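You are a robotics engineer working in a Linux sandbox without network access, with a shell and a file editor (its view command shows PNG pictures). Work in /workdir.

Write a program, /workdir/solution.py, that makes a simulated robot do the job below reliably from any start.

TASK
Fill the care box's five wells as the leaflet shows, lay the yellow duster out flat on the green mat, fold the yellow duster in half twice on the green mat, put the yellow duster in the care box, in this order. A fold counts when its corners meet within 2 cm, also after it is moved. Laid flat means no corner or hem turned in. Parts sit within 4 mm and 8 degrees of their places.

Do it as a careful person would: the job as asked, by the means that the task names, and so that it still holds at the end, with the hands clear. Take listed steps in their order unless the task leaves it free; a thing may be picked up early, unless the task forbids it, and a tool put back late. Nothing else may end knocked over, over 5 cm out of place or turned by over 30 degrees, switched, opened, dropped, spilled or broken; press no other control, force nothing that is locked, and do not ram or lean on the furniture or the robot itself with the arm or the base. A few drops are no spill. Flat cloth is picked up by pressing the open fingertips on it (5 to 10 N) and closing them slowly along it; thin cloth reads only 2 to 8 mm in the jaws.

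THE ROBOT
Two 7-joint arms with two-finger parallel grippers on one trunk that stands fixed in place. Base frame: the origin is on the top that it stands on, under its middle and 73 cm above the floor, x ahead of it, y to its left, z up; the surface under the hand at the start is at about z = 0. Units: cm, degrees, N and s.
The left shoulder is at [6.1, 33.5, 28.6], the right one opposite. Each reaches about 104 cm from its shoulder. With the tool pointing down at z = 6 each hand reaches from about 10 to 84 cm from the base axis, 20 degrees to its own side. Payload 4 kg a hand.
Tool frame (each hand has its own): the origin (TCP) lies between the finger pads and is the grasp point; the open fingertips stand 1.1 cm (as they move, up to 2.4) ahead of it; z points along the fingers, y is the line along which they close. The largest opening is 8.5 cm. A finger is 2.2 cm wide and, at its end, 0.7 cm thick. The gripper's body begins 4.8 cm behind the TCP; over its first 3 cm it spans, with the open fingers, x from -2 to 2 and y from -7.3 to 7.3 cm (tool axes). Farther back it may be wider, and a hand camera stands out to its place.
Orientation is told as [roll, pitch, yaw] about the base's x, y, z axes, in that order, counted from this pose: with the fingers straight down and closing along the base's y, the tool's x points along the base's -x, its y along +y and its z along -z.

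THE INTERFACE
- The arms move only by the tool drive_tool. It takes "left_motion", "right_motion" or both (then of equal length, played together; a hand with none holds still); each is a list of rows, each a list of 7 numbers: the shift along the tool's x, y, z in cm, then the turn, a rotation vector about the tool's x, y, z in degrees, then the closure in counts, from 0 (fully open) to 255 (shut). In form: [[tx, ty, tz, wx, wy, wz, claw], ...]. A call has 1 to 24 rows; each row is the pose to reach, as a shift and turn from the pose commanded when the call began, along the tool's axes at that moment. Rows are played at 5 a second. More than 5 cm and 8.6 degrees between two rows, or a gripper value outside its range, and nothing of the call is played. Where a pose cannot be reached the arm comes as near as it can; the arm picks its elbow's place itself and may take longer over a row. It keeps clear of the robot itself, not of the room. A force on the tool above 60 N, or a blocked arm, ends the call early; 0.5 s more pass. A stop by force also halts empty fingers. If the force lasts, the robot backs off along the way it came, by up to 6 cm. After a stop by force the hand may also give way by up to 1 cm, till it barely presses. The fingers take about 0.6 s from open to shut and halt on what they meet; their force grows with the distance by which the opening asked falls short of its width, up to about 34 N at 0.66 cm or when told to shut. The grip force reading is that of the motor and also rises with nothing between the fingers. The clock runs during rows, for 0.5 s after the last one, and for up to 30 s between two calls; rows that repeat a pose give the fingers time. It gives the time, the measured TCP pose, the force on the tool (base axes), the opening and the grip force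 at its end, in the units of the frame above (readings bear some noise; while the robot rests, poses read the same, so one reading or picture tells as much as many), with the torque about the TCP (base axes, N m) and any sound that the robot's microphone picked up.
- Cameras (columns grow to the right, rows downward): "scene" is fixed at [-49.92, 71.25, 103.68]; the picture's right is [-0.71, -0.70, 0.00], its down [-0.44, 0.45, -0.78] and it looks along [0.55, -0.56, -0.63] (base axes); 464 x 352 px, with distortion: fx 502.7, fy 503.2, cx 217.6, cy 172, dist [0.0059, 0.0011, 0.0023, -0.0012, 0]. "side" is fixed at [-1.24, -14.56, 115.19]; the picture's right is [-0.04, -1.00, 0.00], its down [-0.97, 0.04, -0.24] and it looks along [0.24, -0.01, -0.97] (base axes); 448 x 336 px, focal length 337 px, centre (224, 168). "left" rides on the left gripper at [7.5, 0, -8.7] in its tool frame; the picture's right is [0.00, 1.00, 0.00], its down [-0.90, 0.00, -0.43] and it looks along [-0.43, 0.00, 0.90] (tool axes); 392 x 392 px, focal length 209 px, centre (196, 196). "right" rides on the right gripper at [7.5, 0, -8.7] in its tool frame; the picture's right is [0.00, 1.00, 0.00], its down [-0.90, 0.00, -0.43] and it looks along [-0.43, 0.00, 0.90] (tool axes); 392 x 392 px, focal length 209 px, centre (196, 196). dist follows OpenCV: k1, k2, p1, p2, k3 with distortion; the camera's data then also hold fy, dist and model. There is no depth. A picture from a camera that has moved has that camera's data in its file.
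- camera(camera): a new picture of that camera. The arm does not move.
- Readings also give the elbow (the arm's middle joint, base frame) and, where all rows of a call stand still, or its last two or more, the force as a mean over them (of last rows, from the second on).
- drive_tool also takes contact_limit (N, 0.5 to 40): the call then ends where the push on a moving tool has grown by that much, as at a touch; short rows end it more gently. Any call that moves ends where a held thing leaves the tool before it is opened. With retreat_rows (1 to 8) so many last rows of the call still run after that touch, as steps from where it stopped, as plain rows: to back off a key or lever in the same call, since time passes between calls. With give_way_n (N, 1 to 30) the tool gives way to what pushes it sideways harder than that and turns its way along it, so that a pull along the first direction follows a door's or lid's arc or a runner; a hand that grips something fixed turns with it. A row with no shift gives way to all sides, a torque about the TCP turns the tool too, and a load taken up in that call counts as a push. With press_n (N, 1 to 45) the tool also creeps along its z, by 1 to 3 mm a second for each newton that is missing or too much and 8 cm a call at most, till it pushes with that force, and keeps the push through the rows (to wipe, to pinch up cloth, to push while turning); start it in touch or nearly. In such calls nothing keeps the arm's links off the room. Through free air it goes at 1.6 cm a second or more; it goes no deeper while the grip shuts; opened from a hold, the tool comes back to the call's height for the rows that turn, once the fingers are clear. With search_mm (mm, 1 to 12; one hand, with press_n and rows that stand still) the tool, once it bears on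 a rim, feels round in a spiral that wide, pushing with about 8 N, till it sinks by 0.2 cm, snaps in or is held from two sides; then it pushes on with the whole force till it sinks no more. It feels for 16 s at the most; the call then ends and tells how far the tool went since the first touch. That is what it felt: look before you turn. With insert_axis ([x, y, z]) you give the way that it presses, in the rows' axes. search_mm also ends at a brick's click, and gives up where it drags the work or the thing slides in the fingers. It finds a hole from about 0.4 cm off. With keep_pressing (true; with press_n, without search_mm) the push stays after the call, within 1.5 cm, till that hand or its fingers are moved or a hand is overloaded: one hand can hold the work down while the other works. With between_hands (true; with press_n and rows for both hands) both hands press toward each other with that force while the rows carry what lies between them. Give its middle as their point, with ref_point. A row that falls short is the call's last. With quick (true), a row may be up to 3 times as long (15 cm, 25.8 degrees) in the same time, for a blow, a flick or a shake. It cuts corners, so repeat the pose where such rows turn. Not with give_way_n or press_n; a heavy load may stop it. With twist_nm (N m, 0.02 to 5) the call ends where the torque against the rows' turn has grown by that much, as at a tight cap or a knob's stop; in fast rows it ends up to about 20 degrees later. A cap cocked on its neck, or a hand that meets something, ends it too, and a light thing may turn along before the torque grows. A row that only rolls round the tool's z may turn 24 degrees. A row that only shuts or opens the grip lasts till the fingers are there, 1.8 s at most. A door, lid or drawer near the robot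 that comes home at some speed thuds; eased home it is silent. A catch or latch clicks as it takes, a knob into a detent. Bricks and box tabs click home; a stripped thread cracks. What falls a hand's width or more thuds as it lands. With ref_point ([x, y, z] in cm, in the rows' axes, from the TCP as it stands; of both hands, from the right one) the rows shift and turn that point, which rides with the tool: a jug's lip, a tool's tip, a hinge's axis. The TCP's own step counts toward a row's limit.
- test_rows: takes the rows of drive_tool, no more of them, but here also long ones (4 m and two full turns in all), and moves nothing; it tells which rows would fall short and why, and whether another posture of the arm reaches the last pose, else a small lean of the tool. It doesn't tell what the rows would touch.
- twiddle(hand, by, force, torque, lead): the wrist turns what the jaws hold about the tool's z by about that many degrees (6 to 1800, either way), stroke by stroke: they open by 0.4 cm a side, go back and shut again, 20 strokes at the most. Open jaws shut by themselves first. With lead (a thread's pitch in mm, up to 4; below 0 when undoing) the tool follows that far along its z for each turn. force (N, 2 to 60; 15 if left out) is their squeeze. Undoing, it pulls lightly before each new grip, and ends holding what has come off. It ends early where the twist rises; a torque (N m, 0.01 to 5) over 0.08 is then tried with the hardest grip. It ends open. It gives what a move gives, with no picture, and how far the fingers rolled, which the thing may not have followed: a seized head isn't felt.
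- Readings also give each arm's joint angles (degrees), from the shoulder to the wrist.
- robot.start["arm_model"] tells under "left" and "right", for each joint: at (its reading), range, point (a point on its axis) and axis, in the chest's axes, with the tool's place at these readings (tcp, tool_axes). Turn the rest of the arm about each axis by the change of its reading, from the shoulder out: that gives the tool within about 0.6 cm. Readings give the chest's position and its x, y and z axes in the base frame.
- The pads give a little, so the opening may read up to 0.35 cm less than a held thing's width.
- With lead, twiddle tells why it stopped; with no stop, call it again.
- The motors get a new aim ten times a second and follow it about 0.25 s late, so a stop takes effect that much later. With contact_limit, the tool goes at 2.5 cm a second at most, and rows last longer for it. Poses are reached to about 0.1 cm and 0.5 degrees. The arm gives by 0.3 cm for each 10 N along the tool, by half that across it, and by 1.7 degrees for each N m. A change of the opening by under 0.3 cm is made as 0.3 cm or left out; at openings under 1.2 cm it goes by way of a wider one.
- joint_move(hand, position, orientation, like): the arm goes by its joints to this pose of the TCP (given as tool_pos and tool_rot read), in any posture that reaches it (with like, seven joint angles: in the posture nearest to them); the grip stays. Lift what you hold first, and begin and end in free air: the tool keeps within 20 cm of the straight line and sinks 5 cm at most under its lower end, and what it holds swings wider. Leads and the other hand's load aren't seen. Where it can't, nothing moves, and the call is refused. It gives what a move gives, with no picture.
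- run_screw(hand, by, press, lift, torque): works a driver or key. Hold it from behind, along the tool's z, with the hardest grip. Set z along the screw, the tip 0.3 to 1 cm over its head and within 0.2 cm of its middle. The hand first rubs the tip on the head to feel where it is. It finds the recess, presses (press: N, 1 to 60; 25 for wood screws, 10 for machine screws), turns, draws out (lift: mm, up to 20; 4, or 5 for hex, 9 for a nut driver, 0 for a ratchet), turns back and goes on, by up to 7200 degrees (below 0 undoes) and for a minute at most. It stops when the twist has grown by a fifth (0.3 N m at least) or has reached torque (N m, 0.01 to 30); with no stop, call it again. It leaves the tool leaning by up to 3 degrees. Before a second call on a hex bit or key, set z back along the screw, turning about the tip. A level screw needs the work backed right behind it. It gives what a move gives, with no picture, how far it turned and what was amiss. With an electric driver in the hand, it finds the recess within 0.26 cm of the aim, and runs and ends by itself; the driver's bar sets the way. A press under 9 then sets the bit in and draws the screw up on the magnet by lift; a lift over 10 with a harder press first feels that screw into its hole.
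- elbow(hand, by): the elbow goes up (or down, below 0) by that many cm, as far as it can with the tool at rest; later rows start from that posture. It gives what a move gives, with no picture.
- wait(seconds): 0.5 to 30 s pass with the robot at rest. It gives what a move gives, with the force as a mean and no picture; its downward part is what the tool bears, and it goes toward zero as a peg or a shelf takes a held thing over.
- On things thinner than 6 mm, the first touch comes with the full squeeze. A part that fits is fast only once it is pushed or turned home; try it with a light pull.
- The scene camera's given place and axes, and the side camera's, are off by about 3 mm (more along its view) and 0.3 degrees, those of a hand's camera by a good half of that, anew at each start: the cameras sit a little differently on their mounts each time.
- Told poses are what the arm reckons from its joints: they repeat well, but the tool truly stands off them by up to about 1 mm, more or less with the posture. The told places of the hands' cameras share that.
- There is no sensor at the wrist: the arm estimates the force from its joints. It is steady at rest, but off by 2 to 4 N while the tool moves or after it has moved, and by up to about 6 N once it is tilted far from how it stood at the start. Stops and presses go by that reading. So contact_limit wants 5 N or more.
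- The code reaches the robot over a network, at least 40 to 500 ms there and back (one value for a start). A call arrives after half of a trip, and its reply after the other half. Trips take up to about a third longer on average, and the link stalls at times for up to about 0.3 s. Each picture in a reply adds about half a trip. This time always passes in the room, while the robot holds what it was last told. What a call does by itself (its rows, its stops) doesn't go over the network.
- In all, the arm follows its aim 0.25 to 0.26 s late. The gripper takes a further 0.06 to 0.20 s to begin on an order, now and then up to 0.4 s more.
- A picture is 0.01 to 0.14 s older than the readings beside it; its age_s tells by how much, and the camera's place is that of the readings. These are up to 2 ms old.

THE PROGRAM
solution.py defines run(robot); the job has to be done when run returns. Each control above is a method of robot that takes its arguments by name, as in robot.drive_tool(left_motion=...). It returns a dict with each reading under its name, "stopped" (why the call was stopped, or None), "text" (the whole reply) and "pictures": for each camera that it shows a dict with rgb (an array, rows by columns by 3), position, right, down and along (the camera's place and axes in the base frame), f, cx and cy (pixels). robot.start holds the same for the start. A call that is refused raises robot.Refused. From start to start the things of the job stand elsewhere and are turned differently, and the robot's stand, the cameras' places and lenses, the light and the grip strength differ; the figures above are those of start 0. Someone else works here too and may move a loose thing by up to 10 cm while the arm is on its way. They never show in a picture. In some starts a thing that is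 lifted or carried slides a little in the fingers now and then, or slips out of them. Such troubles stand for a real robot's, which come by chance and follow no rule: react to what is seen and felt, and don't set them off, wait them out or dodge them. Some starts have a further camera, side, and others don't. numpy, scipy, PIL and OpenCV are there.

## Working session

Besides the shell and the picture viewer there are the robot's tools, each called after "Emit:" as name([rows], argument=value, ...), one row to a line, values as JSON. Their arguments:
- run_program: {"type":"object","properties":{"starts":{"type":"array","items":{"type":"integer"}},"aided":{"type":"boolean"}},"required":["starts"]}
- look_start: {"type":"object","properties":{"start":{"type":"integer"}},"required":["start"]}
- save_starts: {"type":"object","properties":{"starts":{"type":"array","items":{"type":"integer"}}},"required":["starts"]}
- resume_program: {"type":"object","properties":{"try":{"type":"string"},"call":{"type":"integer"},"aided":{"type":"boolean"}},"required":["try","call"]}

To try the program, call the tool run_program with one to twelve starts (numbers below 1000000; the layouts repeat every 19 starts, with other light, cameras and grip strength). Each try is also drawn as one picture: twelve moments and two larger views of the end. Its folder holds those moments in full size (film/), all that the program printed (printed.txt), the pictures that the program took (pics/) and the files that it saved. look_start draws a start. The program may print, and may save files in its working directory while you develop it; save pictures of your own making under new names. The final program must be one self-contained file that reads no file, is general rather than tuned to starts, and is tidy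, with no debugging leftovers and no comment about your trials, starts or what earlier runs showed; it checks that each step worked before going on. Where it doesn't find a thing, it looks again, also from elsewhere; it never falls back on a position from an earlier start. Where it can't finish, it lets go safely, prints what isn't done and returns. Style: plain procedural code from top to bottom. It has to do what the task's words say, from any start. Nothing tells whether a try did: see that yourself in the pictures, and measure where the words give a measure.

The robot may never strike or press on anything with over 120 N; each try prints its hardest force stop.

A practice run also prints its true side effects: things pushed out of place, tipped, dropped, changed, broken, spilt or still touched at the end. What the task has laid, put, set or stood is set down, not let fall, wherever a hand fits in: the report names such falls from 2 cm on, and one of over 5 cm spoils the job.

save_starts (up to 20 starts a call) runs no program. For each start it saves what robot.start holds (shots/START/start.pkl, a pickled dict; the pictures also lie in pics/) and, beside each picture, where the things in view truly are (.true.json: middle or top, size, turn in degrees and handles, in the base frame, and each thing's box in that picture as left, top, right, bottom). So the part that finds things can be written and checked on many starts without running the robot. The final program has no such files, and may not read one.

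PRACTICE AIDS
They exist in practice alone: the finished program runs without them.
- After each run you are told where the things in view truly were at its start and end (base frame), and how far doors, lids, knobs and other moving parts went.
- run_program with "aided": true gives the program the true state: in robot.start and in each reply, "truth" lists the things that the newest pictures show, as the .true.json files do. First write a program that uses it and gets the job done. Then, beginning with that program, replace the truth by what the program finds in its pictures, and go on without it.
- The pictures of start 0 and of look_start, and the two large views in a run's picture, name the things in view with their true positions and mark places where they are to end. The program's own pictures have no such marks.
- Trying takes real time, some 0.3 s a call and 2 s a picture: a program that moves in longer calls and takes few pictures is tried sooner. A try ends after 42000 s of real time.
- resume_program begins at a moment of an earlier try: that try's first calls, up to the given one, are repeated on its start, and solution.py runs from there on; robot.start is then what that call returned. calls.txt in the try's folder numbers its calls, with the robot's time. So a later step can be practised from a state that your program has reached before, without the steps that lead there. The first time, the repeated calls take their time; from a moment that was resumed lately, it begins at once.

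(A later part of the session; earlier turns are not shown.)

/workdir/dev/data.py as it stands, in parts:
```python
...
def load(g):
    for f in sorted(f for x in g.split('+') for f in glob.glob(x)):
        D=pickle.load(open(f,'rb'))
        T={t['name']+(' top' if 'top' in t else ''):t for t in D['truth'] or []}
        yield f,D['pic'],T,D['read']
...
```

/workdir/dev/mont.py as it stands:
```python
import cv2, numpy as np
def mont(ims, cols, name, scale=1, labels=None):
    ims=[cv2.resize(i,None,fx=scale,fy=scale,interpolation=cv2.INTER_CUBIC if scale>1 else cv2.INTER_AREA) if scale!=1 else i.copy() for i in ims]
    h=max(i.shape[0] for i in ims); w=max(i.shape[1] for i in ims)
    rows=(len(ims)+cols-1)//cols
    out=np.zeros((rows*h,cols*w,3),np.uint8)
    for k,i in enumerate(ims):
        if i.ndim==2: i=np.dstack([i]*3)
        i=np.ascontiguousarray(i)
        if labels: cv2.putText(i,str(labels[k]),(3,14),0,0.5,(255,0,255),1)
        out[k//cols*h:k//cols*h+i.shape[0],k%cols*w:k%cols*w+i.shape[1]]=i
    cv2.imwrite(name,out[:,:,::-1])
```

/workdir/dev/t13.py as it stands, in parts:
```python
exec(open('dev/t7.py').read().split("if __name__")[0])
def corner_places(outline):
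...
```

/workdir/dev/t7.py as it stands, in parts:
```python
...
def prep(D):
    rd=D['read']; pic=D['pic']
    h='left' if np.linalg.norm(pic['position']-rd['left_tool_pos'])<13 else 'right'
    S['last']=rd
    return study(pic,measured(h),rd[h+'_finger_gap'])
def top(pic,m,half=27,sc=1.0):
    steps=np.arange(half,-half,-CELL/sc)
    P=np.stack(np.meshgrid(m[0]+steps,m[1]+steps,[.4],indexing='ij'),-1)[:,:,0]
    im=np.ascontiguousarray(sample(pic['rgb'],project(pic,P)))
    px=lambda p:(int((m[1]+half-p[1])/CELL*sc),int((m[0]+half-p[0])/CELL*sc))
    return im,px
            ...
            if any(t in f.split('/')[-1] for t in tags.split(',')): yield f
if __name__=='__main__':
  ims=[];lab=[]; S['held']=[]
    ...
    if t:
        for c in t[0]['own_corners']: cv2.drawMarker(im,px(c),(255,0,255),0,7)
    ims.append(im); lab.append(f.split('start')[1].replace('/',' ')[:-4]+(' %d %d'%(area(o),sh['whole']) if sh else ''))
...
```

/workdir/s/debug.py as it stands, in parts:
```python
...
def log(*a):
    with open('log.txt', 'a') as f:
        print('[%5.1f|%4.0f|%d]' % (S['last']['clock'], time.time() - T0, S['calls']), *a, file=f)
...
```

Emit:
run_program(starts=[0,1,2,4,5,6,8,9,10,13,14,17], aided=true)

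```text
start 0: the program ran to its end; ended at 442 s after 160 calls; force stops 0; side effects: none; picture: runs/025_start0/film.png
truly, at the start (base frame, cm): oak oil bottle middle [14.6, -15.5, 5.3], turned 42.0 degrees; beeswax jar middle [5.4, -23.9, 2.4], turned 27.0 degrees; green touch-up pot middle [17.6, -32.7, 2.8], turned -34.0 degrees; blue touch-up pot middle [14.8, -26.2, 2.8], turned -96.0 degrees; cork block middle [22.6, -16.7, 3.5], turned 106.0 degrees; yellow duster middle [39.3, 41.0, 1.8], its own corners [[46.7, 43.2, 0.1], [38.9, 39.1, 1.3], [25.6, 41.4, 0.1], [42.0, 50.7, 0.1]], 30% lying open; green mat top [39.5, 8.5, 0.2], turned -90.0 degrees; care box top [44.1, -28.5, 0.8], turned -90.0 degrees; care leaflet middle [65.4, -34.0, 13.3], turned -90.0 degrees; care box middle [41.0, -28.5, 1.8], turned -90.0 degrees
truly, at the end (base frame, cm): oak oil bottle middle [14.6, -15.5, 5.3], turned 42.0 degrees; beeswax jar middle [5.4, -23.9, 2.4], turned 27.0 degrees; green touch-up pot middle [17.6, -32.7, 2.8], turned -34.0 degrees; blue touch-up pot middle [14.8, -26.2, 2.8], turned -96.0 degrees; cork block middle [22.6, -16.7, 3.5], turned 106.0 degrees; yellow duster middle [41.8, 8.6, 0.4], its own corners [[57.0, -7.2, 0.3], [28.0, -5.2, 1.1], [26.7, 24.4, 0.3], [57.7, 23.4, 1.2]], 95% lying open; green mat top [39.5, 8.5, 0.2], turned -90.0 degrees; care box top [44.1, -28.5, 0.8], turned -90.0 degrees; care box middle [41.0, -28.5, 1.8], turned -90.0 degrees; care leaflet middle [65.4, -34.0, 13.3], turned -90.0 degrees
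FAILED the duster does not come to lie flat

start 1: the program ran to its end; ended at 382 s after 156 calls; force stops 0; side effects: none; picture: runs/025_start1/film.png
truly, at the start (base frame, cm): oak oil bottle middle [6.6, -23.9, 5.3], turned -45.0 degrees; beeswax jar middle [13.6, -23.2, 2.4], turned -16.0 degrees; green touch-up pot middle [10.3, -12.3, 2.8], turned -127.0 degrees; blue touch-up pot middle [21.2, -28.5, 2.8], turned -79.0 degrees; cork block middle [22.1, -17.3, 3.5], turned -139.0 degrees; yellow duster middle [32.5, 42.0, 1.8], its own corners [[41.5, 45.8, 0.1], [32.3, 39.0, 0.1], [19.2, 40.4, 0.1], [35.4, 51.7, 0.1]], 33% lying open; green mat top [39.5, 13.5, 0.2], turned -90.0 degrees; care box top [44.1, -23.5, 0.8], turned -90.0 degrees; care box middle [41.0, -23.5, 1.8], turned -90.0 degrees; care leaflet middle [65.4, -29.0, 13.3], turned -90.0 degrees
truly, at the end (base frame, cm): oak oil bottle middle [6.6, -23.9, 5.3], turned -45.0 degrees; beeswax jar middle [13.6, -23.2, 2.4], turned -16.0 degrees; green touch-up pot middle [10.3, -12.3, 2.8], turned -127.0 degrees; blue touch-up pot middle [21.2, -28.5, 2.8], turned -79.0 degrees; cork block middle [22.1, -17.3, 3.5], turned -139.0 degrees; yellow duster middle [37.3, 12.8, 0.4], its own corners [[52.9, 28.5, 0.3], [21.9, 28.1, 0.7], [22.2, -2.9, 0.3], [52.9, -3.0, 0.3]], 97% lying open; green mat top [39.5, 13.5, 0.2], turned -90.0 degrees; care box top [44.1, -23.5, 0.8], turned -90.0 degrees; care box middle [41.0, -23.5, 1.8], turned -90.0 degrees; care leaflet middle [65.4, -29.0, 13.3], turned -90.0 degrees
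FAILED the duster does not come to lie flat

start 2: the program ran to its end; ended at 384 s after 153 calls; force stops 0; side effects: none; picture: runs/025_start2/film.png
truly, at the start (base frame, cm): oak oil bottle middle [4.2, -15.2, 5.3], turned 3.0 degrees; beeswax jar middle [20.5, -6.7, 2.4], turned -96.0 degrees; green touch-up pot middle [11.3, 6.7, 2.8], turned -121.0 degrees; blue touch-up pot middle [10.2, -4.6, 2.8], turned 34.0 degrees; cork block middle [19.7, -15.2, 3.5], turned -5.0 degrees; yellow duster middle [36.1, 59.7, 1.5], its own corners [[44.3, 60.2, 0.1], [35.4, 55.1, 0.1], [23.4, 60.8, 0.1], [39.6, 67.0, -4.5]], 32% lying open; green mat top [39.5, 23.5, 0.2], turned -90.0 degrees; care box top [44.1, -13.5, 0.8], turned -90.0 degrees; care box middle [41.0, -13.5, 1.8], turned -90.0 degrees; care leaflet middle [65.4, -19.0, 13.3], turned -90.0 degrees
truly, at the end (base frame, cm): oak oil bottle middle [4.2, -15.2, 5.3], turned 3.0 degrees; beeswax jar middle [20.5, -6.7, 2.4], turned -96.0 degrees; green touch-up pot middle [11.3, 6.7, 2.8], turned -121.0 degrees; blue touch-up pot middle [10.2, -4.6, 2.8], turned 34.0 degrees; cork block middle [19.7, -15.2, 3.5], turned -5.0 degrees; yellow duster middle [37.2, 22.7, 0.5], its own corners [[23.1, 37.4, 0.9], [22.4, 9.3, 0.4], [52.9, 7.1, 0.4], [50.4, 37.1, 0.3]], 90% lying open; green mat top [39.5, 23.5, 0.2], turned -90.0 degrees; care box top [44.1, -13.5, 0.8], turned -90.0 degrees; care box middle [41.0, -13.5, 1.8], turned -90.0 degrees; care leaflet middle [65.4, -19.0, 13.3], turned -90.0 degrees
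FAILED the duster does not come to lie flat

start 4: the program ran to its end; ended at 368 s after 148 calls; force stops 0; side effects: none; picture: runs/025_start4/film.png
truly, at the start (base frame, cm): oak oil bottle middle [8.3, -6.4, 5.3], turned -131.0 degrees; beeswax jar middle [24.4, -23.1, 2.4], turned 80.0 degrees; green touch-up pot middle [20.0, 1.1, 2.8], turned -134.0 degrees; blue touch-up pot middle [14.3, -14.5, 2.8], turned -64.0 degrees; cork block middle [8.1, 13.3, 3.5], turned -71.0 degrees; yellow duster middle [31.9, 61.7, 1.8], its own corners [[38.9, 64.1, 0.1], [30.9, 62.0, 0.1], [19.3, 60.1, 0.1], [34.8, 71.3, 0.1]], 30% lying open; green mat top [39.5, 33.5, 0.2], turned -90.0 degrees; care box top [44.1, -3.5, 0.8], turned -90.0 degrees; care box middle [41.0, -3.5, 1.8], turned -90.0 degrees; care leaflet middle [65.4, -9.0, 13.3], turned -90.0 degrees
truly, at the end (base frame, cm): oak oil bottle middle [8.3, -6.4, 5.3], turned -131.0 degrees; beeswax jar middle [24.4, -23.1, 2.4], turned 80.0 degrees; green touch-up pot middle [20.0, 1.1, 2.8], turned -134.0 degrees; blue touch-up pot middle [14.3, -14.5, 2.8], turned -64.0 degrees; cork block middle [8.1, 13.3, 3.5], turned -71.0 degrees; yellow duster middle [37.4, 34.0, 0.4], its own corners [[27.0, 18.5, 0.3], [23.6, 48.5, 0.3], [52.8, 49.7, 0.3], [52.1, 19.1, 1.1]], 91% lying open; green mat top [39.5, 33.5, 0.2], turned -90.0 degrees; care box top [44.1, -3.5, 0.8], turned -90.0 degrees; care box middle [41.0, -3.5, 1.8], turned -90.0 degrees; care leaflet middle [65.4, -9.0, 13.3], turned -90.0 degrees
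FAILED the duster does not come to lie flat

start 5: the program ran to its end; ended at 404 s after 151 calls; force stops 0; side effects: none; picture: runs/025_start5/film.png
truly, at the start (base frame, cm): oak oil bottle middle [23.9, -24.1, 5.3], turned 55.0 degrees; beeswax jar middle [20.0, 6.2, 2.4], turned -49.0 degrees; green touch-up pot middle [22.3, -9.0, 2.8], turned 164.0 degrees; blue touch-up pot middle [11.6, -13.8, 2.8], turned 58.0 degrees; cork block middle [15.7, -24.3, 3.5], turned -144.0 degrees; yellow duster middle [37.6, 67.8, 1.8], its own corners [[46.4, 68.7, 0.1], [36.5, 67.8, 0.3], [23.8, 70.0, 0.1], [43.3, 73.4, 0.1]], 29% lying open; green mat top [39.5, 33.5, 0.2], turned -90.0 degrees; care box top [44.1, -3.5, 0.8], turned -90.0 degrees; care box middle [41.0, -3.5, 1.8], turned -90.0 degrees; care leaflet middle [65.4, -9.0, 13.3], turned -90.0 degrees
truly, at the end (base frame, cm): oak oil bottle middle [23.9, -24.1, 5.3], turned 55.0 degrees; beeswax jar middle [20.0, 6.2, 2.4], turned -49.0 degrees; green touch-up pot middle [22.3, -9.0, 2.8], turned 164.0 degrees; blue touch-up pot middle [11.6, -13.8, 2.8], turned 58.0 degrees; cork block middle [15.7, -24.3, 3.5], turned -144.0 degrees; yellow duster middle [41.1, 33.6, 0.4], its own corners [[26.0, 49.6, 0.7], [51.2, 48.6, 0.3], [50.2, 17.6, 0.3], [28.8, 21.3, 0.3]], 87% lying open; green mat top [39.5, 33.5, 0.2], turned -90.0 degrees; care box top [44.1, -3.5, 0.8], turned -90.0 degrees; care box middle [41.0, -3.5, 1.8], turned -90.0 degrees; care leaflet middle [65.4, -9.0, 13.3], turned -90.0 degrees
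FAILED the duster does not come to lie flat

start 6: the program ran to its end; ended at 452 s after 155 calls; force stops 0; side effects: none; picture: runs/025_start6/film.png
truly, at the start (base frame, cm): oak oil bottle middle [22.8, -27.4, 5.3], turned -136.0 degrees; beeswax jar middle [5.6, -11.6, 2.4], turned 79.0 degrees; green touch-up pot middle [1.1, -20.2, 2.8], turned 138.0 degrees; blue touch-up pot middle [39.3, -42.7, 2.8], turned 47.0 degrees; cork block middle [9.5, 2.5, 3.5], turned -35.0 degrees; yellow duster middle [27.6, 51.5, 1.4], its own corners [[35.0, 56.0, 0.1], [27.0, 50.6, 0.4], [15.2, 47.2, 0.1], [29.0, 56.9, -5.9]], 30% lying open; green mat top [39.5, 13.5, 0.2], turned -90.0 degrees; care box top [44.1, -23.5, 0.8], turned -90.0 degrees; care box middle [41.0, -23.5, 1.8], turned -90.0 degrees; care leaflet middle [65.4, -29.0, 13.3], turned -90.0 degrees
truly, at the end (base frame, cm): oak oil bottle middle [22.8, -27.4, 5.3], turned -136.0 degrees; beeswax jar middle [5.6, -11.6, 2.4], turned 79.0 degrees; green touch-up pot middle [1.1, -20.2, 2.8], turned 138.0 degrees; blue touch-up pot middle [39.3, -42.7, 2.8], turned 47.0 degrees; cork block middle [9.5, 2.5, 3.5], turned -35.0 degrees; yellow duster middle [35.9, 14.1, 0.4], its own corners [[26.0, -1.7, 0.3], [22.4, 26.1, 1.4], [51.1, 29.9, 0.8], [50.6, -0.9, 1.6]], 91% lying open; green mat top [39.5, 13.5, 0.2], turned -90.0 degrees; care box top [44.1, -23.5, 0.8], turned -90.0 degrees; care box middle [41.0, -23.5, 1.8], turned -90.0 degrees; care leaflet middle [65.4, -29.0, 13.3], turned -90.0 degrees
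FAILED the duster does not come to lie flat

start 8: the program ran to its end; ended at 390 s after 145 calls; force stops 0; side effects: none; picture: runs/025_start8/film.png
truly, at the start (base frame, cm): oak oil bottle middle [6.7, -11.4, 5.3], turned -142.0 degrees; beeswax jar middle [21.1, -8.2, 2.4], turned 174.0 degrees; green touch-up pot middle [37.5, -34.0, 2.8], turned 168.0 degrees; blue touch-up pot middle [7.4, -18.3, 2.8], turned 38.0 degrees; cork block middle [9.6, 3.9, 3.5], turned -55.0 degrees; yellow duster middle [31.6, 59.4, 1.8], its own corners [[38.8, 63.4, 0.1], [32.6, 56.1, 0.1], [20.1, 58.3, 0.1], [35.5, 66.8, -3.7]], 30% lying open; green mat top [39.5, 23.5, 0.2], turned -90.0 degrees; care box top [44.1, -13.5, 0.8], turned -90.0 degrees; care box middle [41.0, -13.5, 1.8], turned -90.0 degrees; care leaflet middle [65.4, -19.0, 13.3], turned -90.0 degrees
truly, at the end (base frame, cm): oak oil bottle middle [6.7, -11.4, 5.3], turned -142.0 degrees; beeswax jar middle [21.1, -8.2, 2.4], turned 174.0 degrees; green touch-up pot middle [37.5, -34.0, 2.8], turned 168.0 degrees; blue touch-up pot middle [7.4, -18.3, 2.8], turned 38.0 degrees; cork block middle [9.6, 3.9, 3.5], turned -55.0 degrees; yellow duster middle [42.1, 21.8, 0.5], its own corners [[55.8, 38.6, 1.8], [55.8, 10.6, 1.5], [29.2, 4.9, 1.6], [28.1, 33.3, 1.8]], 94% lying open; green mat top [39.5, 23.5, 0.2], turned -90.0 degrees; care box top [44.1, -13.5, 0.8], turned -90.0 degrees; care box middle [41.0, -13.5, 1.8], turned -90.0 degrees; care leaflet middle [65.4, -19.0, 13.3], turned -90.0 degrees
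FAILED the duster does not come to lie flat

start 9: the program ran to its end; ended at 374 s after 154 calls; force stops 0; side effects: none; picture: runs/025_start9/film.png
truly, at the start (base frame, cm): oak oil bottle middle [6.3, -22.3, 5.3], turned -80.0 degrees; beeswax jar middle [11.0, -4.2, 2.4], turned -41.0 degrees; green touch-up pot middle [10.7, 20.4, 2.8], turned -115.0 degrees; blue touch-up pot middle [14.9, -25.3, 2.8], turned 19.0 degrees; cork block middle [10.5, 5.3, 3.5], turned -165.0 degrees; yellow duster middle [27.6, 65.2, 1.4], its own corners [[35.3, 69.5, 0.1], [26.4, 64.6, 0.1], [16.4, 64.1, 0.1], [29.7, 72.5, -4.5]], 32% lying open; green mat top [34.5, 28.5, 0.2], turned -90.0 degrees; care box top [39.1, -8.5, 0.8], turned -90.0 degrees; care box middle [36.0, -8.5, 1.8], turned -90.0 degrees; care leaflet middle [60.4, -14.0, 13.3], turned -90.0 degrees
truly, at the end (base frame, cm): oak oil bottle middle [6.3, -22.3, 5.3], turned -80.0 degrees; beeswax jar middle [11.0, -4.2, 2.4], turned -41.0 degrees; green touch-up pot middle [10.7, 20.4, 2.8], turned -115.0 degrees; blue touch-up pot middle [14.9, -25.3, 2.8], turned 19.0 degrees; cork block middle [10.5, 5.3, 3.5], turned -165.0 degrees; yellow duster middle [40.1, 29.0, 0.5], its own corners [[55.3, 14.6, 0.3], [25.0, 13.6, 1.4], [25.5, 44.9, 0.3], [52.6, 42.8, 0.3]], 92% lying open; green mat top [34.5, 28.5, 0.2], turned -90.0 degrees; care box top [39.1, -8.5, 0.8], turned -90.0 degrees; care box middle [36.0, -8.5, 1.8], turned -90.0 degrees; care leaflet middle [60.4, -14.0, 13.3], turned -90.0 degrees
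FAILED the duster does not come to lie flat

start 10: the program ran to its end; ended at 198 s after 91 calls; force stops 0; side effects: none; picture: runs/025_start10/film.png
truly, at the start (base frame, cm): oak oil bottle middle [21.7, -25.6, 5.3], turned 153.0 degrees; beeswax jar middle [1.4, 11.4, 2.4], turned 41.0 degrees; green touch-up pot middle [10.1, 10.2, 2.8], turned 60.0 degrees; blue touch-up pot middle [6.2, -9.4, 2.8], turned -155.0 degrees; cork block middle [17.7, 5.9, 3.5], turned 155.0 degrees; yellow duster middle [37.9, 67.2, 1.8], its own corners [[43.8, 71.5, 0.1], [37.8, 66.5, 0.3], [25.7, 63.7, 0.1], [36.2, 77.9, -0.3]], 31% lying open; green mat top [39.5, 33.5, 0.2], turned -90.0 degrees; care box top [44.1, -3.5, 0.8], turned -90.0 degrees; care box middle [41.0, -3.5, 1.8], turned -90.0 degrees; care leaflet middle [65.4, -9.0, 13.3], turned -90.0 degrees
truly, at the end (base frame, cm): oak oil bottle middle [21.7, -25.6, 5.3], turned 153.0 degrees; beeswax jar middle [1.4, 11.4, 2.4], turned 41.0 degrees; green touch-up pot middle [10.1, 10.2, 2.8], turned 60.0 degrees; blue touch-up pot middle [6.2, -9.4, 2.8], turned -155.0 degrees; cork block middle [17.7, 5.9, 3.5], turned 155.0 degrees; yellow duster middle [43.7, 30.5, 0.5], its own corners [[36.8, 46.1, 0.3], [36.3, 46.5, 0.3], [35.9, 14.9, 1.0], [36.5, 14.8, 0.3]], 51% lying open; green mat top [39.5, 33.5, 0.2], turned -90.0 degrees; care box top [44.1, -3.5, 0.8], turned -90.0 degrees; care box middle [41.0, -3.5, 1.8], turned -90.0 degrees; care leaflet middle [65.4, -9.0, 13.3], turned -90.0 degrees
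FAILED fold 2

start 13: the program ran to its end; ended at 409 s after 164 calls; force stops 0; side effects: none; picture: runs/025_start13/film.png
truly, at the start (base frame, cm): oak oil bottle middle [35.3, -44.0, 5.3], turned -168.0 degrees; beeswax jar middle [4.9, -15.7, 2.4], turned -130.0 degrees; green touch-up pot middle [17.3, -11.8, 2.8], turned 87.0 degrees; blue touch-up pot middle [0.1, -23.7, 2.8], turned 130.0 degrees; cork block middle [17.7, -23.7, 3.5], turned 18.0 degrees; yellow duster middle [29.3, 51.0, 1.7], its own corners [[36.3, 57.5, 0.1], [29.7, 48.1, 0.1], [17.6, 46.9, 0.1], [28.9, 61.1, 0.1]], 31% lying open; green mat top [34.5, 18.5, 0.2], turned -90.0 degrees; care box top [39.1, -18.5, 0.8], turned -90.0 degrees; care leaflet middle [60.4, -24.0, 13.3], turned -90.0 degrees; care box middle [36.0, -18.5, 1.8], turned -90.0 degrees
truly, at the end (base frame, cm): oak oil bottle middle [35.3, -44.0, 5.3], turned -168.0 degrees; beeswax jar middle [4.9, -15.7, 2.4], turned -130.0 degrees; green touch-up pot middle [17.3, -11.8, 2.8], turned 87.0 degrees; blue touch-up pot middle [0.1, -23.7, 2.8], turned 130.0 degrees; cork block middle [17.7, -23.7, 3.5], turned 18.0 degrees; yellow duster middle [31.1, 15.6, 0.5], its own corners [[44.6, -1.0, 0.3], [45.9, 28.8, 1.6], [16.9, 31.9, 0.3], [22.0, 3.2, 0.8]], 87% lying open; green mat top [34.5, 18.5, 0.2], turned -90.0 degrees; care box top [39.1, -18.5, 0.8], turned -90.0 degrees; care box middle [36.0, -18.5, 1.8], turned -90.0 degrees; care leaflet middle [60.4, -24.0, 13.3], turned -90.0 degrees
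FAILED the duster does not come to lie flat

start 14: the program ran to its end; ended at 392 s after 164 calls; force stops 0; side effects: none; picture: runs/025_start14/film.png
truly, at the start (base frame, cm): oak oil bottle middle [12.6, 6.4, 5.3], turned -121.0 degrees; beeswax jar middle [14.8, -5.8, 2.4], turned -123.0 degrees; green touch-up pot middle [19.1, 4.5, 2.8], turned 4.0 degrees; blue touch-up pot middle [29.9, -23.8, 2.8], turned 30.0 degrees; cork block middle [3.4, -11.9, 3.5], turned 131.0 degrees; yellow duster middle [28.9, 66.1, 1.8], its own corners [[37.5, 70.1, 0.1], [31.5, 62.0, 0.1], [17.4, 65.9, 0.1], [32.8, 75.5, 0.4]], 32% lying open; green mat top [39.5, 33.5, 0.2], turned -90.0 degrees; care box top [44.1, -3.5, 0.8], turned -90.0 degrees; care box middle [41.0, -3.5, 1.8], turned -90.0 degrees; care leaflet middle [65.4, -9.0, 13.3], turned -90.0 degrees
truly, at the end (base frame, cm): oak oil bottle middle [12.6, 6.4, 5.3], turned -121.0 degrees; beeswax jar middle [14.8, -5.8, 2.4], turned -123.0 degrees; green touch-up pot middle [19.1, 4.5, 2.8], turned 4.0 degrees; blue touch-up pot middle [29.9, -23.8, 2.8], turned 30.0 degrees; cork block middle [3.4, -11.9, 3.5], turned 131.0 degrees; yellow duster middle [44.5, -1.8, 1.2], its own corners [[37.7, 6.9, 1.0], [37.4, 4.6, 1.6], [36.9, 4.6, 0.9], [37.9, 7.2, 0.9]], 27% lying open; green mat top [39.5, 33.5, 0.2], turned -90.0 degrees; care box top [44.1, -3.5, 0.8], turned -90.0 degrees; care box middle [41.0, -3.5, 1.8], turned -90.0 degrees; care leaflet middle [65.4, -9.0, 13.3], turned -90.0 degrees

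start 17: the program ran to its end; ended at 397 s after 158 calls; force stops 0; side effects: none; picture: runs/025_start17/film.png
truly, at the start (base frame, cm): oak oil bottle middle [7.0, -8.1, 5.3], turned 6.0 degrees; beeswax jar middle [22.0, -36.8, 2.4], turned -178.0 degrees; green touch-up pot middle [0.6, -24.5, 2.8], turned -6.0 degrees; blue touch-up pot middle [11.0, 6.1, 2.8], turned 116.0 degrees; cork block middle [18.5, -16.0, 3.5], turned -6.0 degrees; yellow duster middle [31.4, 52.7, 1.6], its own corners [[38.8, 55.0, 0.1], [31.0, 49.7, 0.1], [16.8, 51.7, 0.1], [34.5, 62.8, -0.2]], 31% lying open; green mat top [39.5, 18.5, 0.2], turned -90.0 degrees; care box top [44.1, -18.5, 0.8], turned -90.0 degrees; care box middle [41.0, -18.5, 1.8], turned -90.0 degrees; care leaflet middle [65.4, -24.0, 13.3], turned -90.0 degrees
truly, at the end (base frame, cm): oak oil bottle middle [7.0, -8.1, 5.3], turned 6.0 degrees; beeswax jar middle [22.0, -36.8, 2.4], turned -178.0 degrees; green touch-up pot middle [0.6, -24.5, 2.8], turned -6.0 degrees; blue touch-up pot middle [11.0, 6.1, 2.8], turned 116.0 degrees; cork block middle [18.5, -16.0, 3.5], turned -6.0 degrees; yellow duster middle [36.8, 19.0, 0.4], its own corners [[51.4, 34.8, 0.5], [21.9, 32.5, 0.3], [26.7, 3.2, 0.3], [51.8, 3.5, 0.3]], 89% lying open; green mat top [39.5, 18.5, 0.2], turned -90.0 degrees; care box top [44.1, -18.5, 0.8], turned -90.0 degrees; care box middle [41.0, -18.5, 1.8], turned -90.0 degrees; care leaflet middle [65.4, -24.0, 13.3], turned -90.0 degrees
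FAILED the duster does not come to lie flat
```

```bash
cd /workdir; python3 dev/t8.py 'runs/025_start[0-6]' op,fold,stow 0.8 21; cp v/a.png v/b.png;  python3 dev/t8.py 'runs/025_start[89]+runs/025_start1?' op,fold,stow 0.75 21
```

```text
(no output)
```

View /workdir/v/b.png

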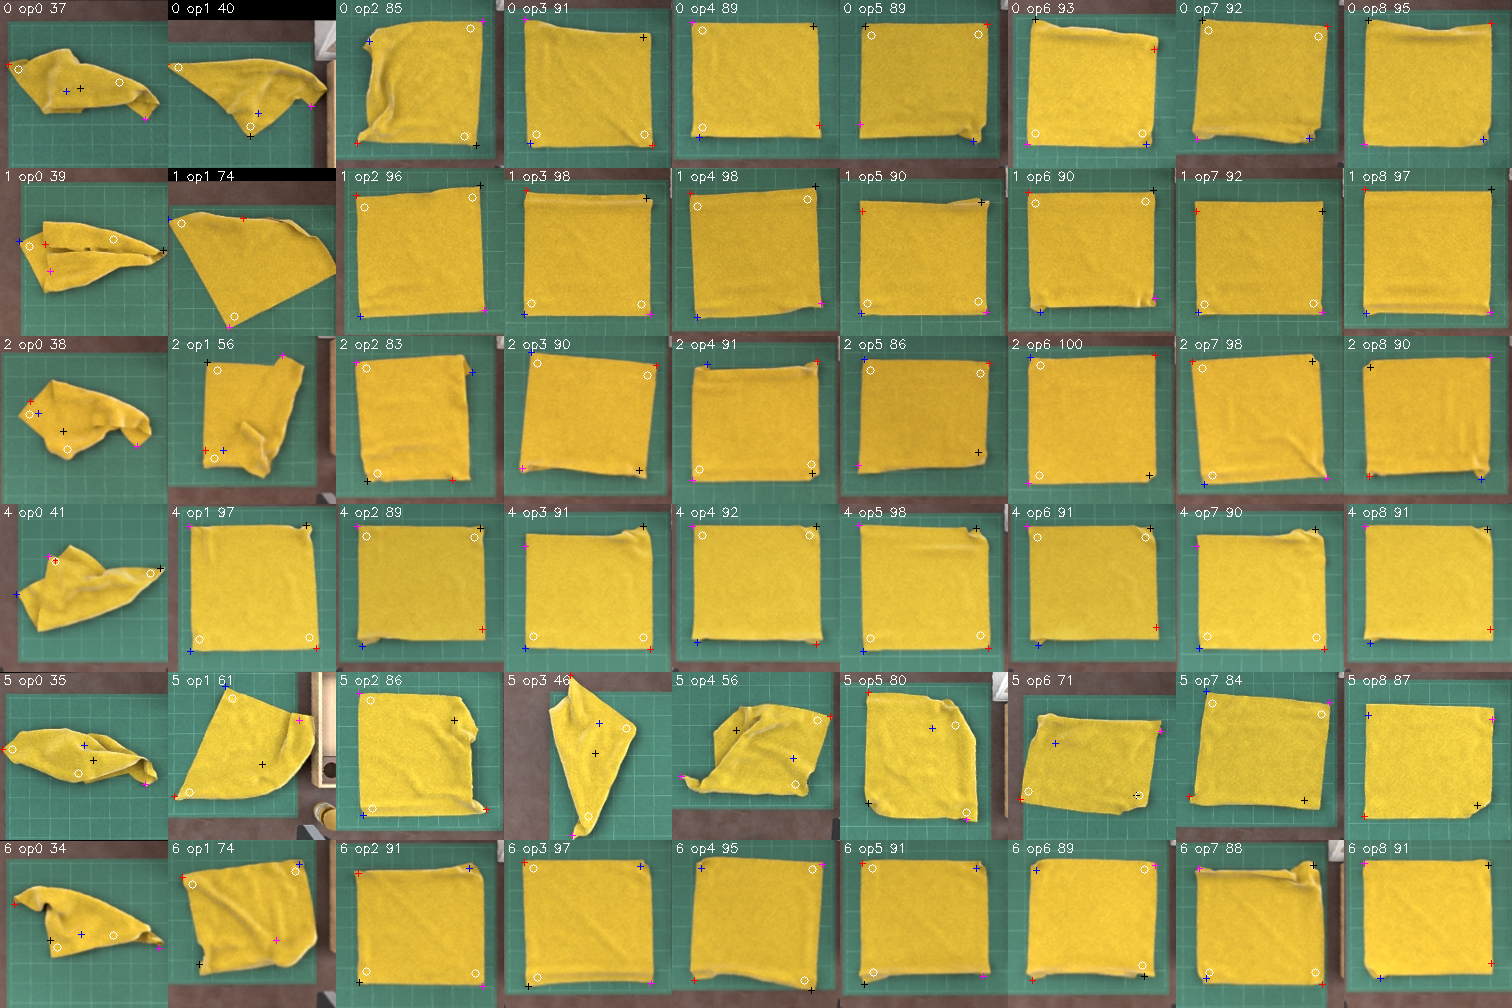

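View /workdir/v/a.png

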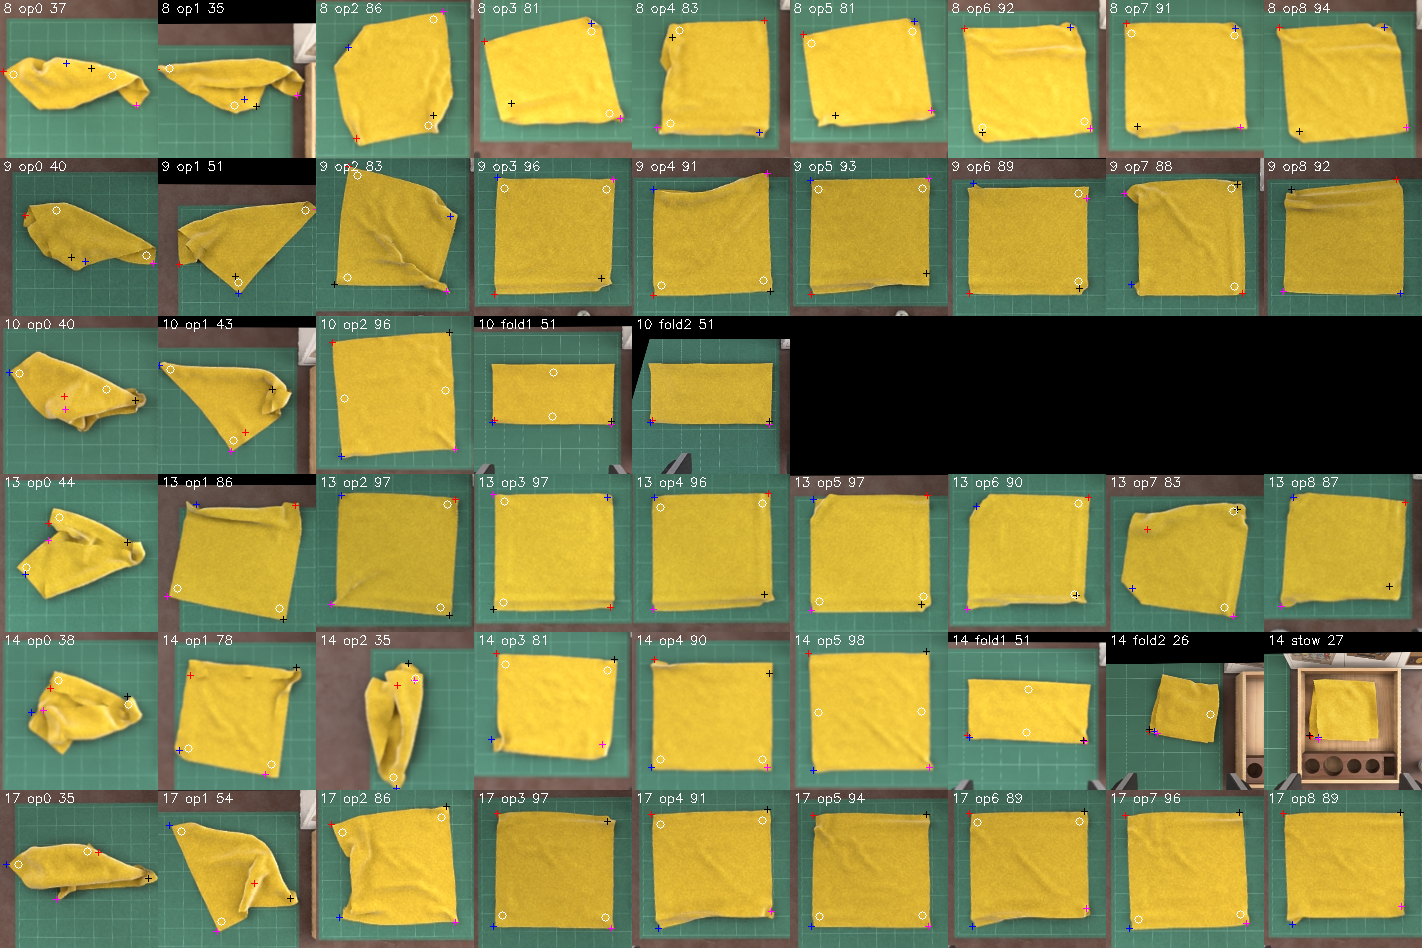

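```bash
cd /workdir; cat > dev/t14.py <<'EOF'
import re,glob,sys,collections,numpy as np
res=collections.defaultdict(list); pin=collections.defaultdict(list)
for f in sorted(glob.glob(f'runs/{sys.argv[1]}_start*/log.txt')):
    L=open(f).read().split('\n'); before=0
    for i,l in enumerate(L):
        g=re.search(r'\] (op\d+|heap) duster .* ([\d.]+)$',l)
        if g: before=float(g[2])
        g=re.search(r'LAY span ([\d.]+) to (\d+) var (.*)',l)
        if not g: continue
        j=next((j for j in range(i,len(L)) if re.search(r'\] op\d+ duster',L[j])),None)
        if j is None: continue
        seg=L[i:j]; after=float(L[j].split()[-1]); P=[eval(re.search(r'pinched \[.*?\] (\[.*?\])',s)[1]) for s in seg if 'pinched' in s]
        v=g[3].split(); iron=any('IRON' in s for s in seg)
        pin[(*v[:-1],before>.55)]+=P[0]
        if before>.85 and float(g[1])>26.3: res[(*v[:-1],iron)].append('%d%s%s'%(100*after,'*'*(len(P)-1),'<' if g[2]=='180' else ''))
for k in sorted(res): print(k,*res[k])
for k in sorted(pin): a=np.array(pin[k]); print(k,len(a),'miss',(a<.1).sum(),'thin',((a>=.1)&(a<.15)).sum())
EOF
python3 dev/t14.py 025; grep -hE "RESULT|TEST|FAILED f|LAG|REFUSED" runs/025_start*/log.txt | cut -c1-220; tail -22 runs/025_start14/log.txt | cut -c1-200
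```

```text
('3.2', '0.9', '8', False) 89< 89< 91 86< 92< 90 89
('3.2', '0.9', '8', True) 93 90< 91< 100 91< 91
('3.6', '0.5', '7', False) 98 90< 96 89< 90< 89< 46< 91< 94
('3.6', '0.5', '7', True) 95 92 97< 97< 96< 98< 98 91<
('4.2', '0.4', '7', False) 90 97< 97 97 94 98< 91 91< 97< 81< 91<
('4.2', '0.4', '7', True) 92< 98< 95< 93<
('3.2', '0.9', '8', False) 16 miss 3 thin 2
('3.2', '0.9', '8', True) 40 miss 2 thin 0
('3.6', '0.5', '7', False) 18 miss 2 thin 0
('3.6', '0.5', '7', True) 46 miss 0 thin 0
('4.2', '0.4', '7', False) 4 miss 0 thin 0
('4.2', '0.4', '7', True) 50 miss 0 thin 0
[290.3|1696|104] LAG right [25.86 -5.46  3.45] [25.55 -4.38  3.58]
[291.4|1707|105] LAG right [25.86 -5.46  2.95] [25.56 -4.27  3.29]
[155.5| 919|68] RESULT flat
[191.5|1134|82] RESULT fold1 [0.6, 0.9, 31.2, 31.3, 31.6, 31.7]
[191.5|1137|83] TEST right hand would fall short: row 15 (row 15: the arm would meet the other arm; short by 4.7 cm and 22.0 degrees; another posture of the arm reaches the last pose)
[191.5|1140|84] TEST right hand would fall short: row 6, 7, 8, 9, 10, 11, 12 (row 6: the arm would meet the other arm; short by 3.2 cm and 15.0 degrees; another posture of the arm reaches the last pose)
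[191.5|1142|85] TEST right hand would fall short: row 15 (row 15: the arm would meet the other arm; short by 4.7 cm and 22.0 degrees; another posture of the arm reaches the last pose)
[191.5|1145|86] TEST right hand would fall short: row 6, 7, 8, 9, 10, 11, 12 (row 6: the arm would meet the other arm; short by 3.2 cm and 15.0 degrees; another posture of the arm reaches the last pose)
[197.6|1159|91] RESULT fold2 [0.6, 0.9, 31.2, 31.3, 31.6, 31.7]
[197.6|1159|91] FAILED fold 2
[307.4|1734|121] TEST left hand would fall short: row 7, 8, 9, 10, 11, 12, 13, 14, 15, 16, 17, 18 (row 7: the arm would meet the robot's body; short by 0.1 cm and 6.0 degrees; another posture of the arm reaches the last 
[307.4|1738|122] TEST left hand would fall short: row 15, 16, 17, 18 (row 15: the arm would meet the robot's body; short by 0.1 cm and 6.0 degrees; another posture of the arm reaches the last pose)
[267.6|1575|114] RESULT flat
[301.8|1731|128] RESULT fold1 [0.5, 0.6, 30.5, 30.8, 30.9, 31.2]
[322.2|1861|134] LAG right [37.54 31.67  5.2 ] [37.28 31.03  4.06]
[348.9|2213|143] LAG right [37.54 31.67  5.7 ] [37.24 31.03  4.5 ]
[355.3|2328|146] LAG right [37.74 31.05  5.24] [37.42 30.56  4.04]
[358.4|2384|147] LAG right [37.64 43.51 18.82] [38.02 43.11 17.89]
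[365.7|2488|149] LAG right [37.59 17.86 13.68] [37.31 17.55 12.65]
[374.8|2513|153] LAG right [37.94 23.86 22.34] [37.65 23.65 21.19]
[374.8|2515|154] RESULT fold2 [0.5, 1.2, 1.4, 1.5, 2.2, 2.4]
[376.9|2520|156] LAG right [44.56 15.56 10.23] [44.24 15.2   9.2 ]
[378.1|2527|157] LAG right [44.56 15.56  3.53] [44.26 15.15  2.64]
[391.3|2680|164] RESULT stow [0.4, 0.9, 2.4, 2.4, 2.7, 2.8]
[ 85.9| 516|38] LAG right [25.63 14.24  3.53] [24.89 15.56  3.65]
[ 89.4| 542|39] LAG right [25.63 14.24 13.53] [24.97 15.31 13.44]
[ 91.7| 546|41] LAG right [ 24.   -12.51  26.35] [ 23.58 -11.65  25.88]
[103.0| 574|47] LAG right [26.06 28.28  9.78] [25.19 29.38  9.82]
[104.2| 578|48] LAG right [26.06 28.28  3.08] [25.19 29.48  3.14]
[261.5|1581|98] LAG right [53.23 22.64  3.62] [53.13 23.82  3.48]
[264.9|1597|99] LAG right [53.23 22.64 13.62] [53.18 23.65 13.5 ]
[280.1|1629|107] LAG right [27.7  18.6   9.65] [27.68 19.81  9.53]
[282.1|1637|108] LAG right [27.7  18.6   2.95] [27.62 19.87  2.81]
[305.7|1887|115] LAG right [52.87 20.42  3.52] [52.61 21.39  3.22]
[328.9|1950|125] LAG right [35.05 25.45  2.95] [34.81 26.43  2.78]
[127.2| 630|47] LAG right [47.23 -2.31  9.65] [46.87 -1.39  9.44]
[129.4| 643|48] LAG right [47.23 -2.31  2.95] [46.79 -1.4   2.66]
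[322.2|1861|134] pinched [0.39, 0.21] [0.21, 0.21] gap 3.0 F 18
[336.0|1984|138] pinched [0.45] [0.27] gap 3.3 F 20
[347.7|2191|142] pinched [0.6] [0.33] gap 3.6 F 20
[348.9|2213|143] LAG right [37.54 31.67  5.7 ] [37.24 31.03  4.5 ]
[355.3|2328|146] LAG right [37.74 31.05  5.24] [37.42 30.56  4.04]
[355.3|2328|146] pinched [0.48] [0.45] gap 3.3 F 20
[355.3|2328|146] ridge duster [[40.4, 44.1, 0.3], [39.9, 42.9, 0.5], [38.1, 18.1, 0.7], [39.1, 17.3, 0.7]] 6.3 0.38
[358.4|2384|147] LAG right [37.64 43.51 18.82] [38.02 43.11 17.89]
[358.4|2384|147] hang duster [[40.9, 44.9, 2.6], [41.4, 45.9, 4.4], [40.5, 43.0, 3.4], [40.7, 42.8, 2.5]] 20.7 0.1
[361.3|2436|148] laid duster [[39.6, 31.5, 0.4], [39.7, 30.1, 0.9], [39.3, 29.2, 0.3], [40.2, 31.5, 0.3]] 5.3 0.21
[365.7|2488|149] LAG right [37.59 17.86 13.68] [37.31 17.55 12.65]
[374.8|2513|153] LAG right [37.94 23.86 22.34] [37.65 23.65 21.19]
[374.8|2515|154] fold2 duster [[40.1, 32.2, 0.4], [40.1, 30.9, 0.9], [39.7, 30.0, 0.3], [40.6, 32.2, 0.3]] 2.3 0.26
[374.8|2515|154] area 255 sides, cuts [15.8 15.9 17.7 15. ] [0.4 0.9 0.8 0.6]
[374.8|2515|154] RESULT fold2 [0.5, 1.2, 1.4, 1.5, 2.2, 2.4]
[374.8|2515|154] GRIPS [44.59 15.85  0.9 ] cost 0 spin 0 (-7, 0)
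[376.9|2520|156] LAG right [44.56 15.56 10.23] [44.24 15.2   9.2 ]
[378.1|2527|157] LAG right [44.56 15.56  3.53] [44.26 15.15  2.64]
[383.4|2603|159] pinched [0.87] [0.21] gap 4.6 F 14
[391.3|2680|164] stow duster [[37.7, 6.9, 1.0], [37.4, 4.6, 1.6], [36.9, 4.6, 0.9], [37.9, 7.2, 0.9]] 3.8 0.27
[391.3|2680|164] area 267 sides, cuts [15.7 15.9 19.1 15.7] [0.4 1.2 1.1 0.4]
[391.3|2680|164] RESULT stow [0.4, 0.9, 2.4, 2.4, 2.7, 2.8]
```

```bash
cd /workdir; cat > dev/t15.py <<'EOF'
# zoom on own corners: t15.py run start:corner:ops ...
exec(open('dev/t7.py').read().split("if __name__")[0])
rows=[]
for spec in sys.argv[2:]:
    s,k,ops=spec.split(':'); row=[]
    for op in ops.split(','):
        f=sorted(glob.glob(f'runs/{sys.argv[1]}_start{s}/p*_{"op" if op.isdigit() else ""}{op}.pkl'))[-1]
        D=pickle.load(open(f,'rb')); t=[t for t in D['truth'] if 'duster' in t['name']][0]; c=t['own_corners'][int(k)]
        im,px=top(prep(D),c,5.5,3.4); cv2.circle(im,px(c),2,(255,0,0),-1); cv2.putText(im,f'{s} op{op} z{c[2]}',(3,12),0,.45,(255,255,255),1); row.append(im)
    rows.append(row)
w=max(map(len,rows)); mont([i for r in rows for i in r+[r[0]*0]*(w-len(r))],w,'v/a.png')
EOF
python3 dev/t15.py 025 4:3:1,2,3,4,5,6,7,8 6:1:1,2,3,4,5,6,7,8 13:1:2,3,4,5,6,7,8 2:3:3,4,5,6,7,8 1:3:2,3,4,5,6,7,8
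```

```text
(no output)
```

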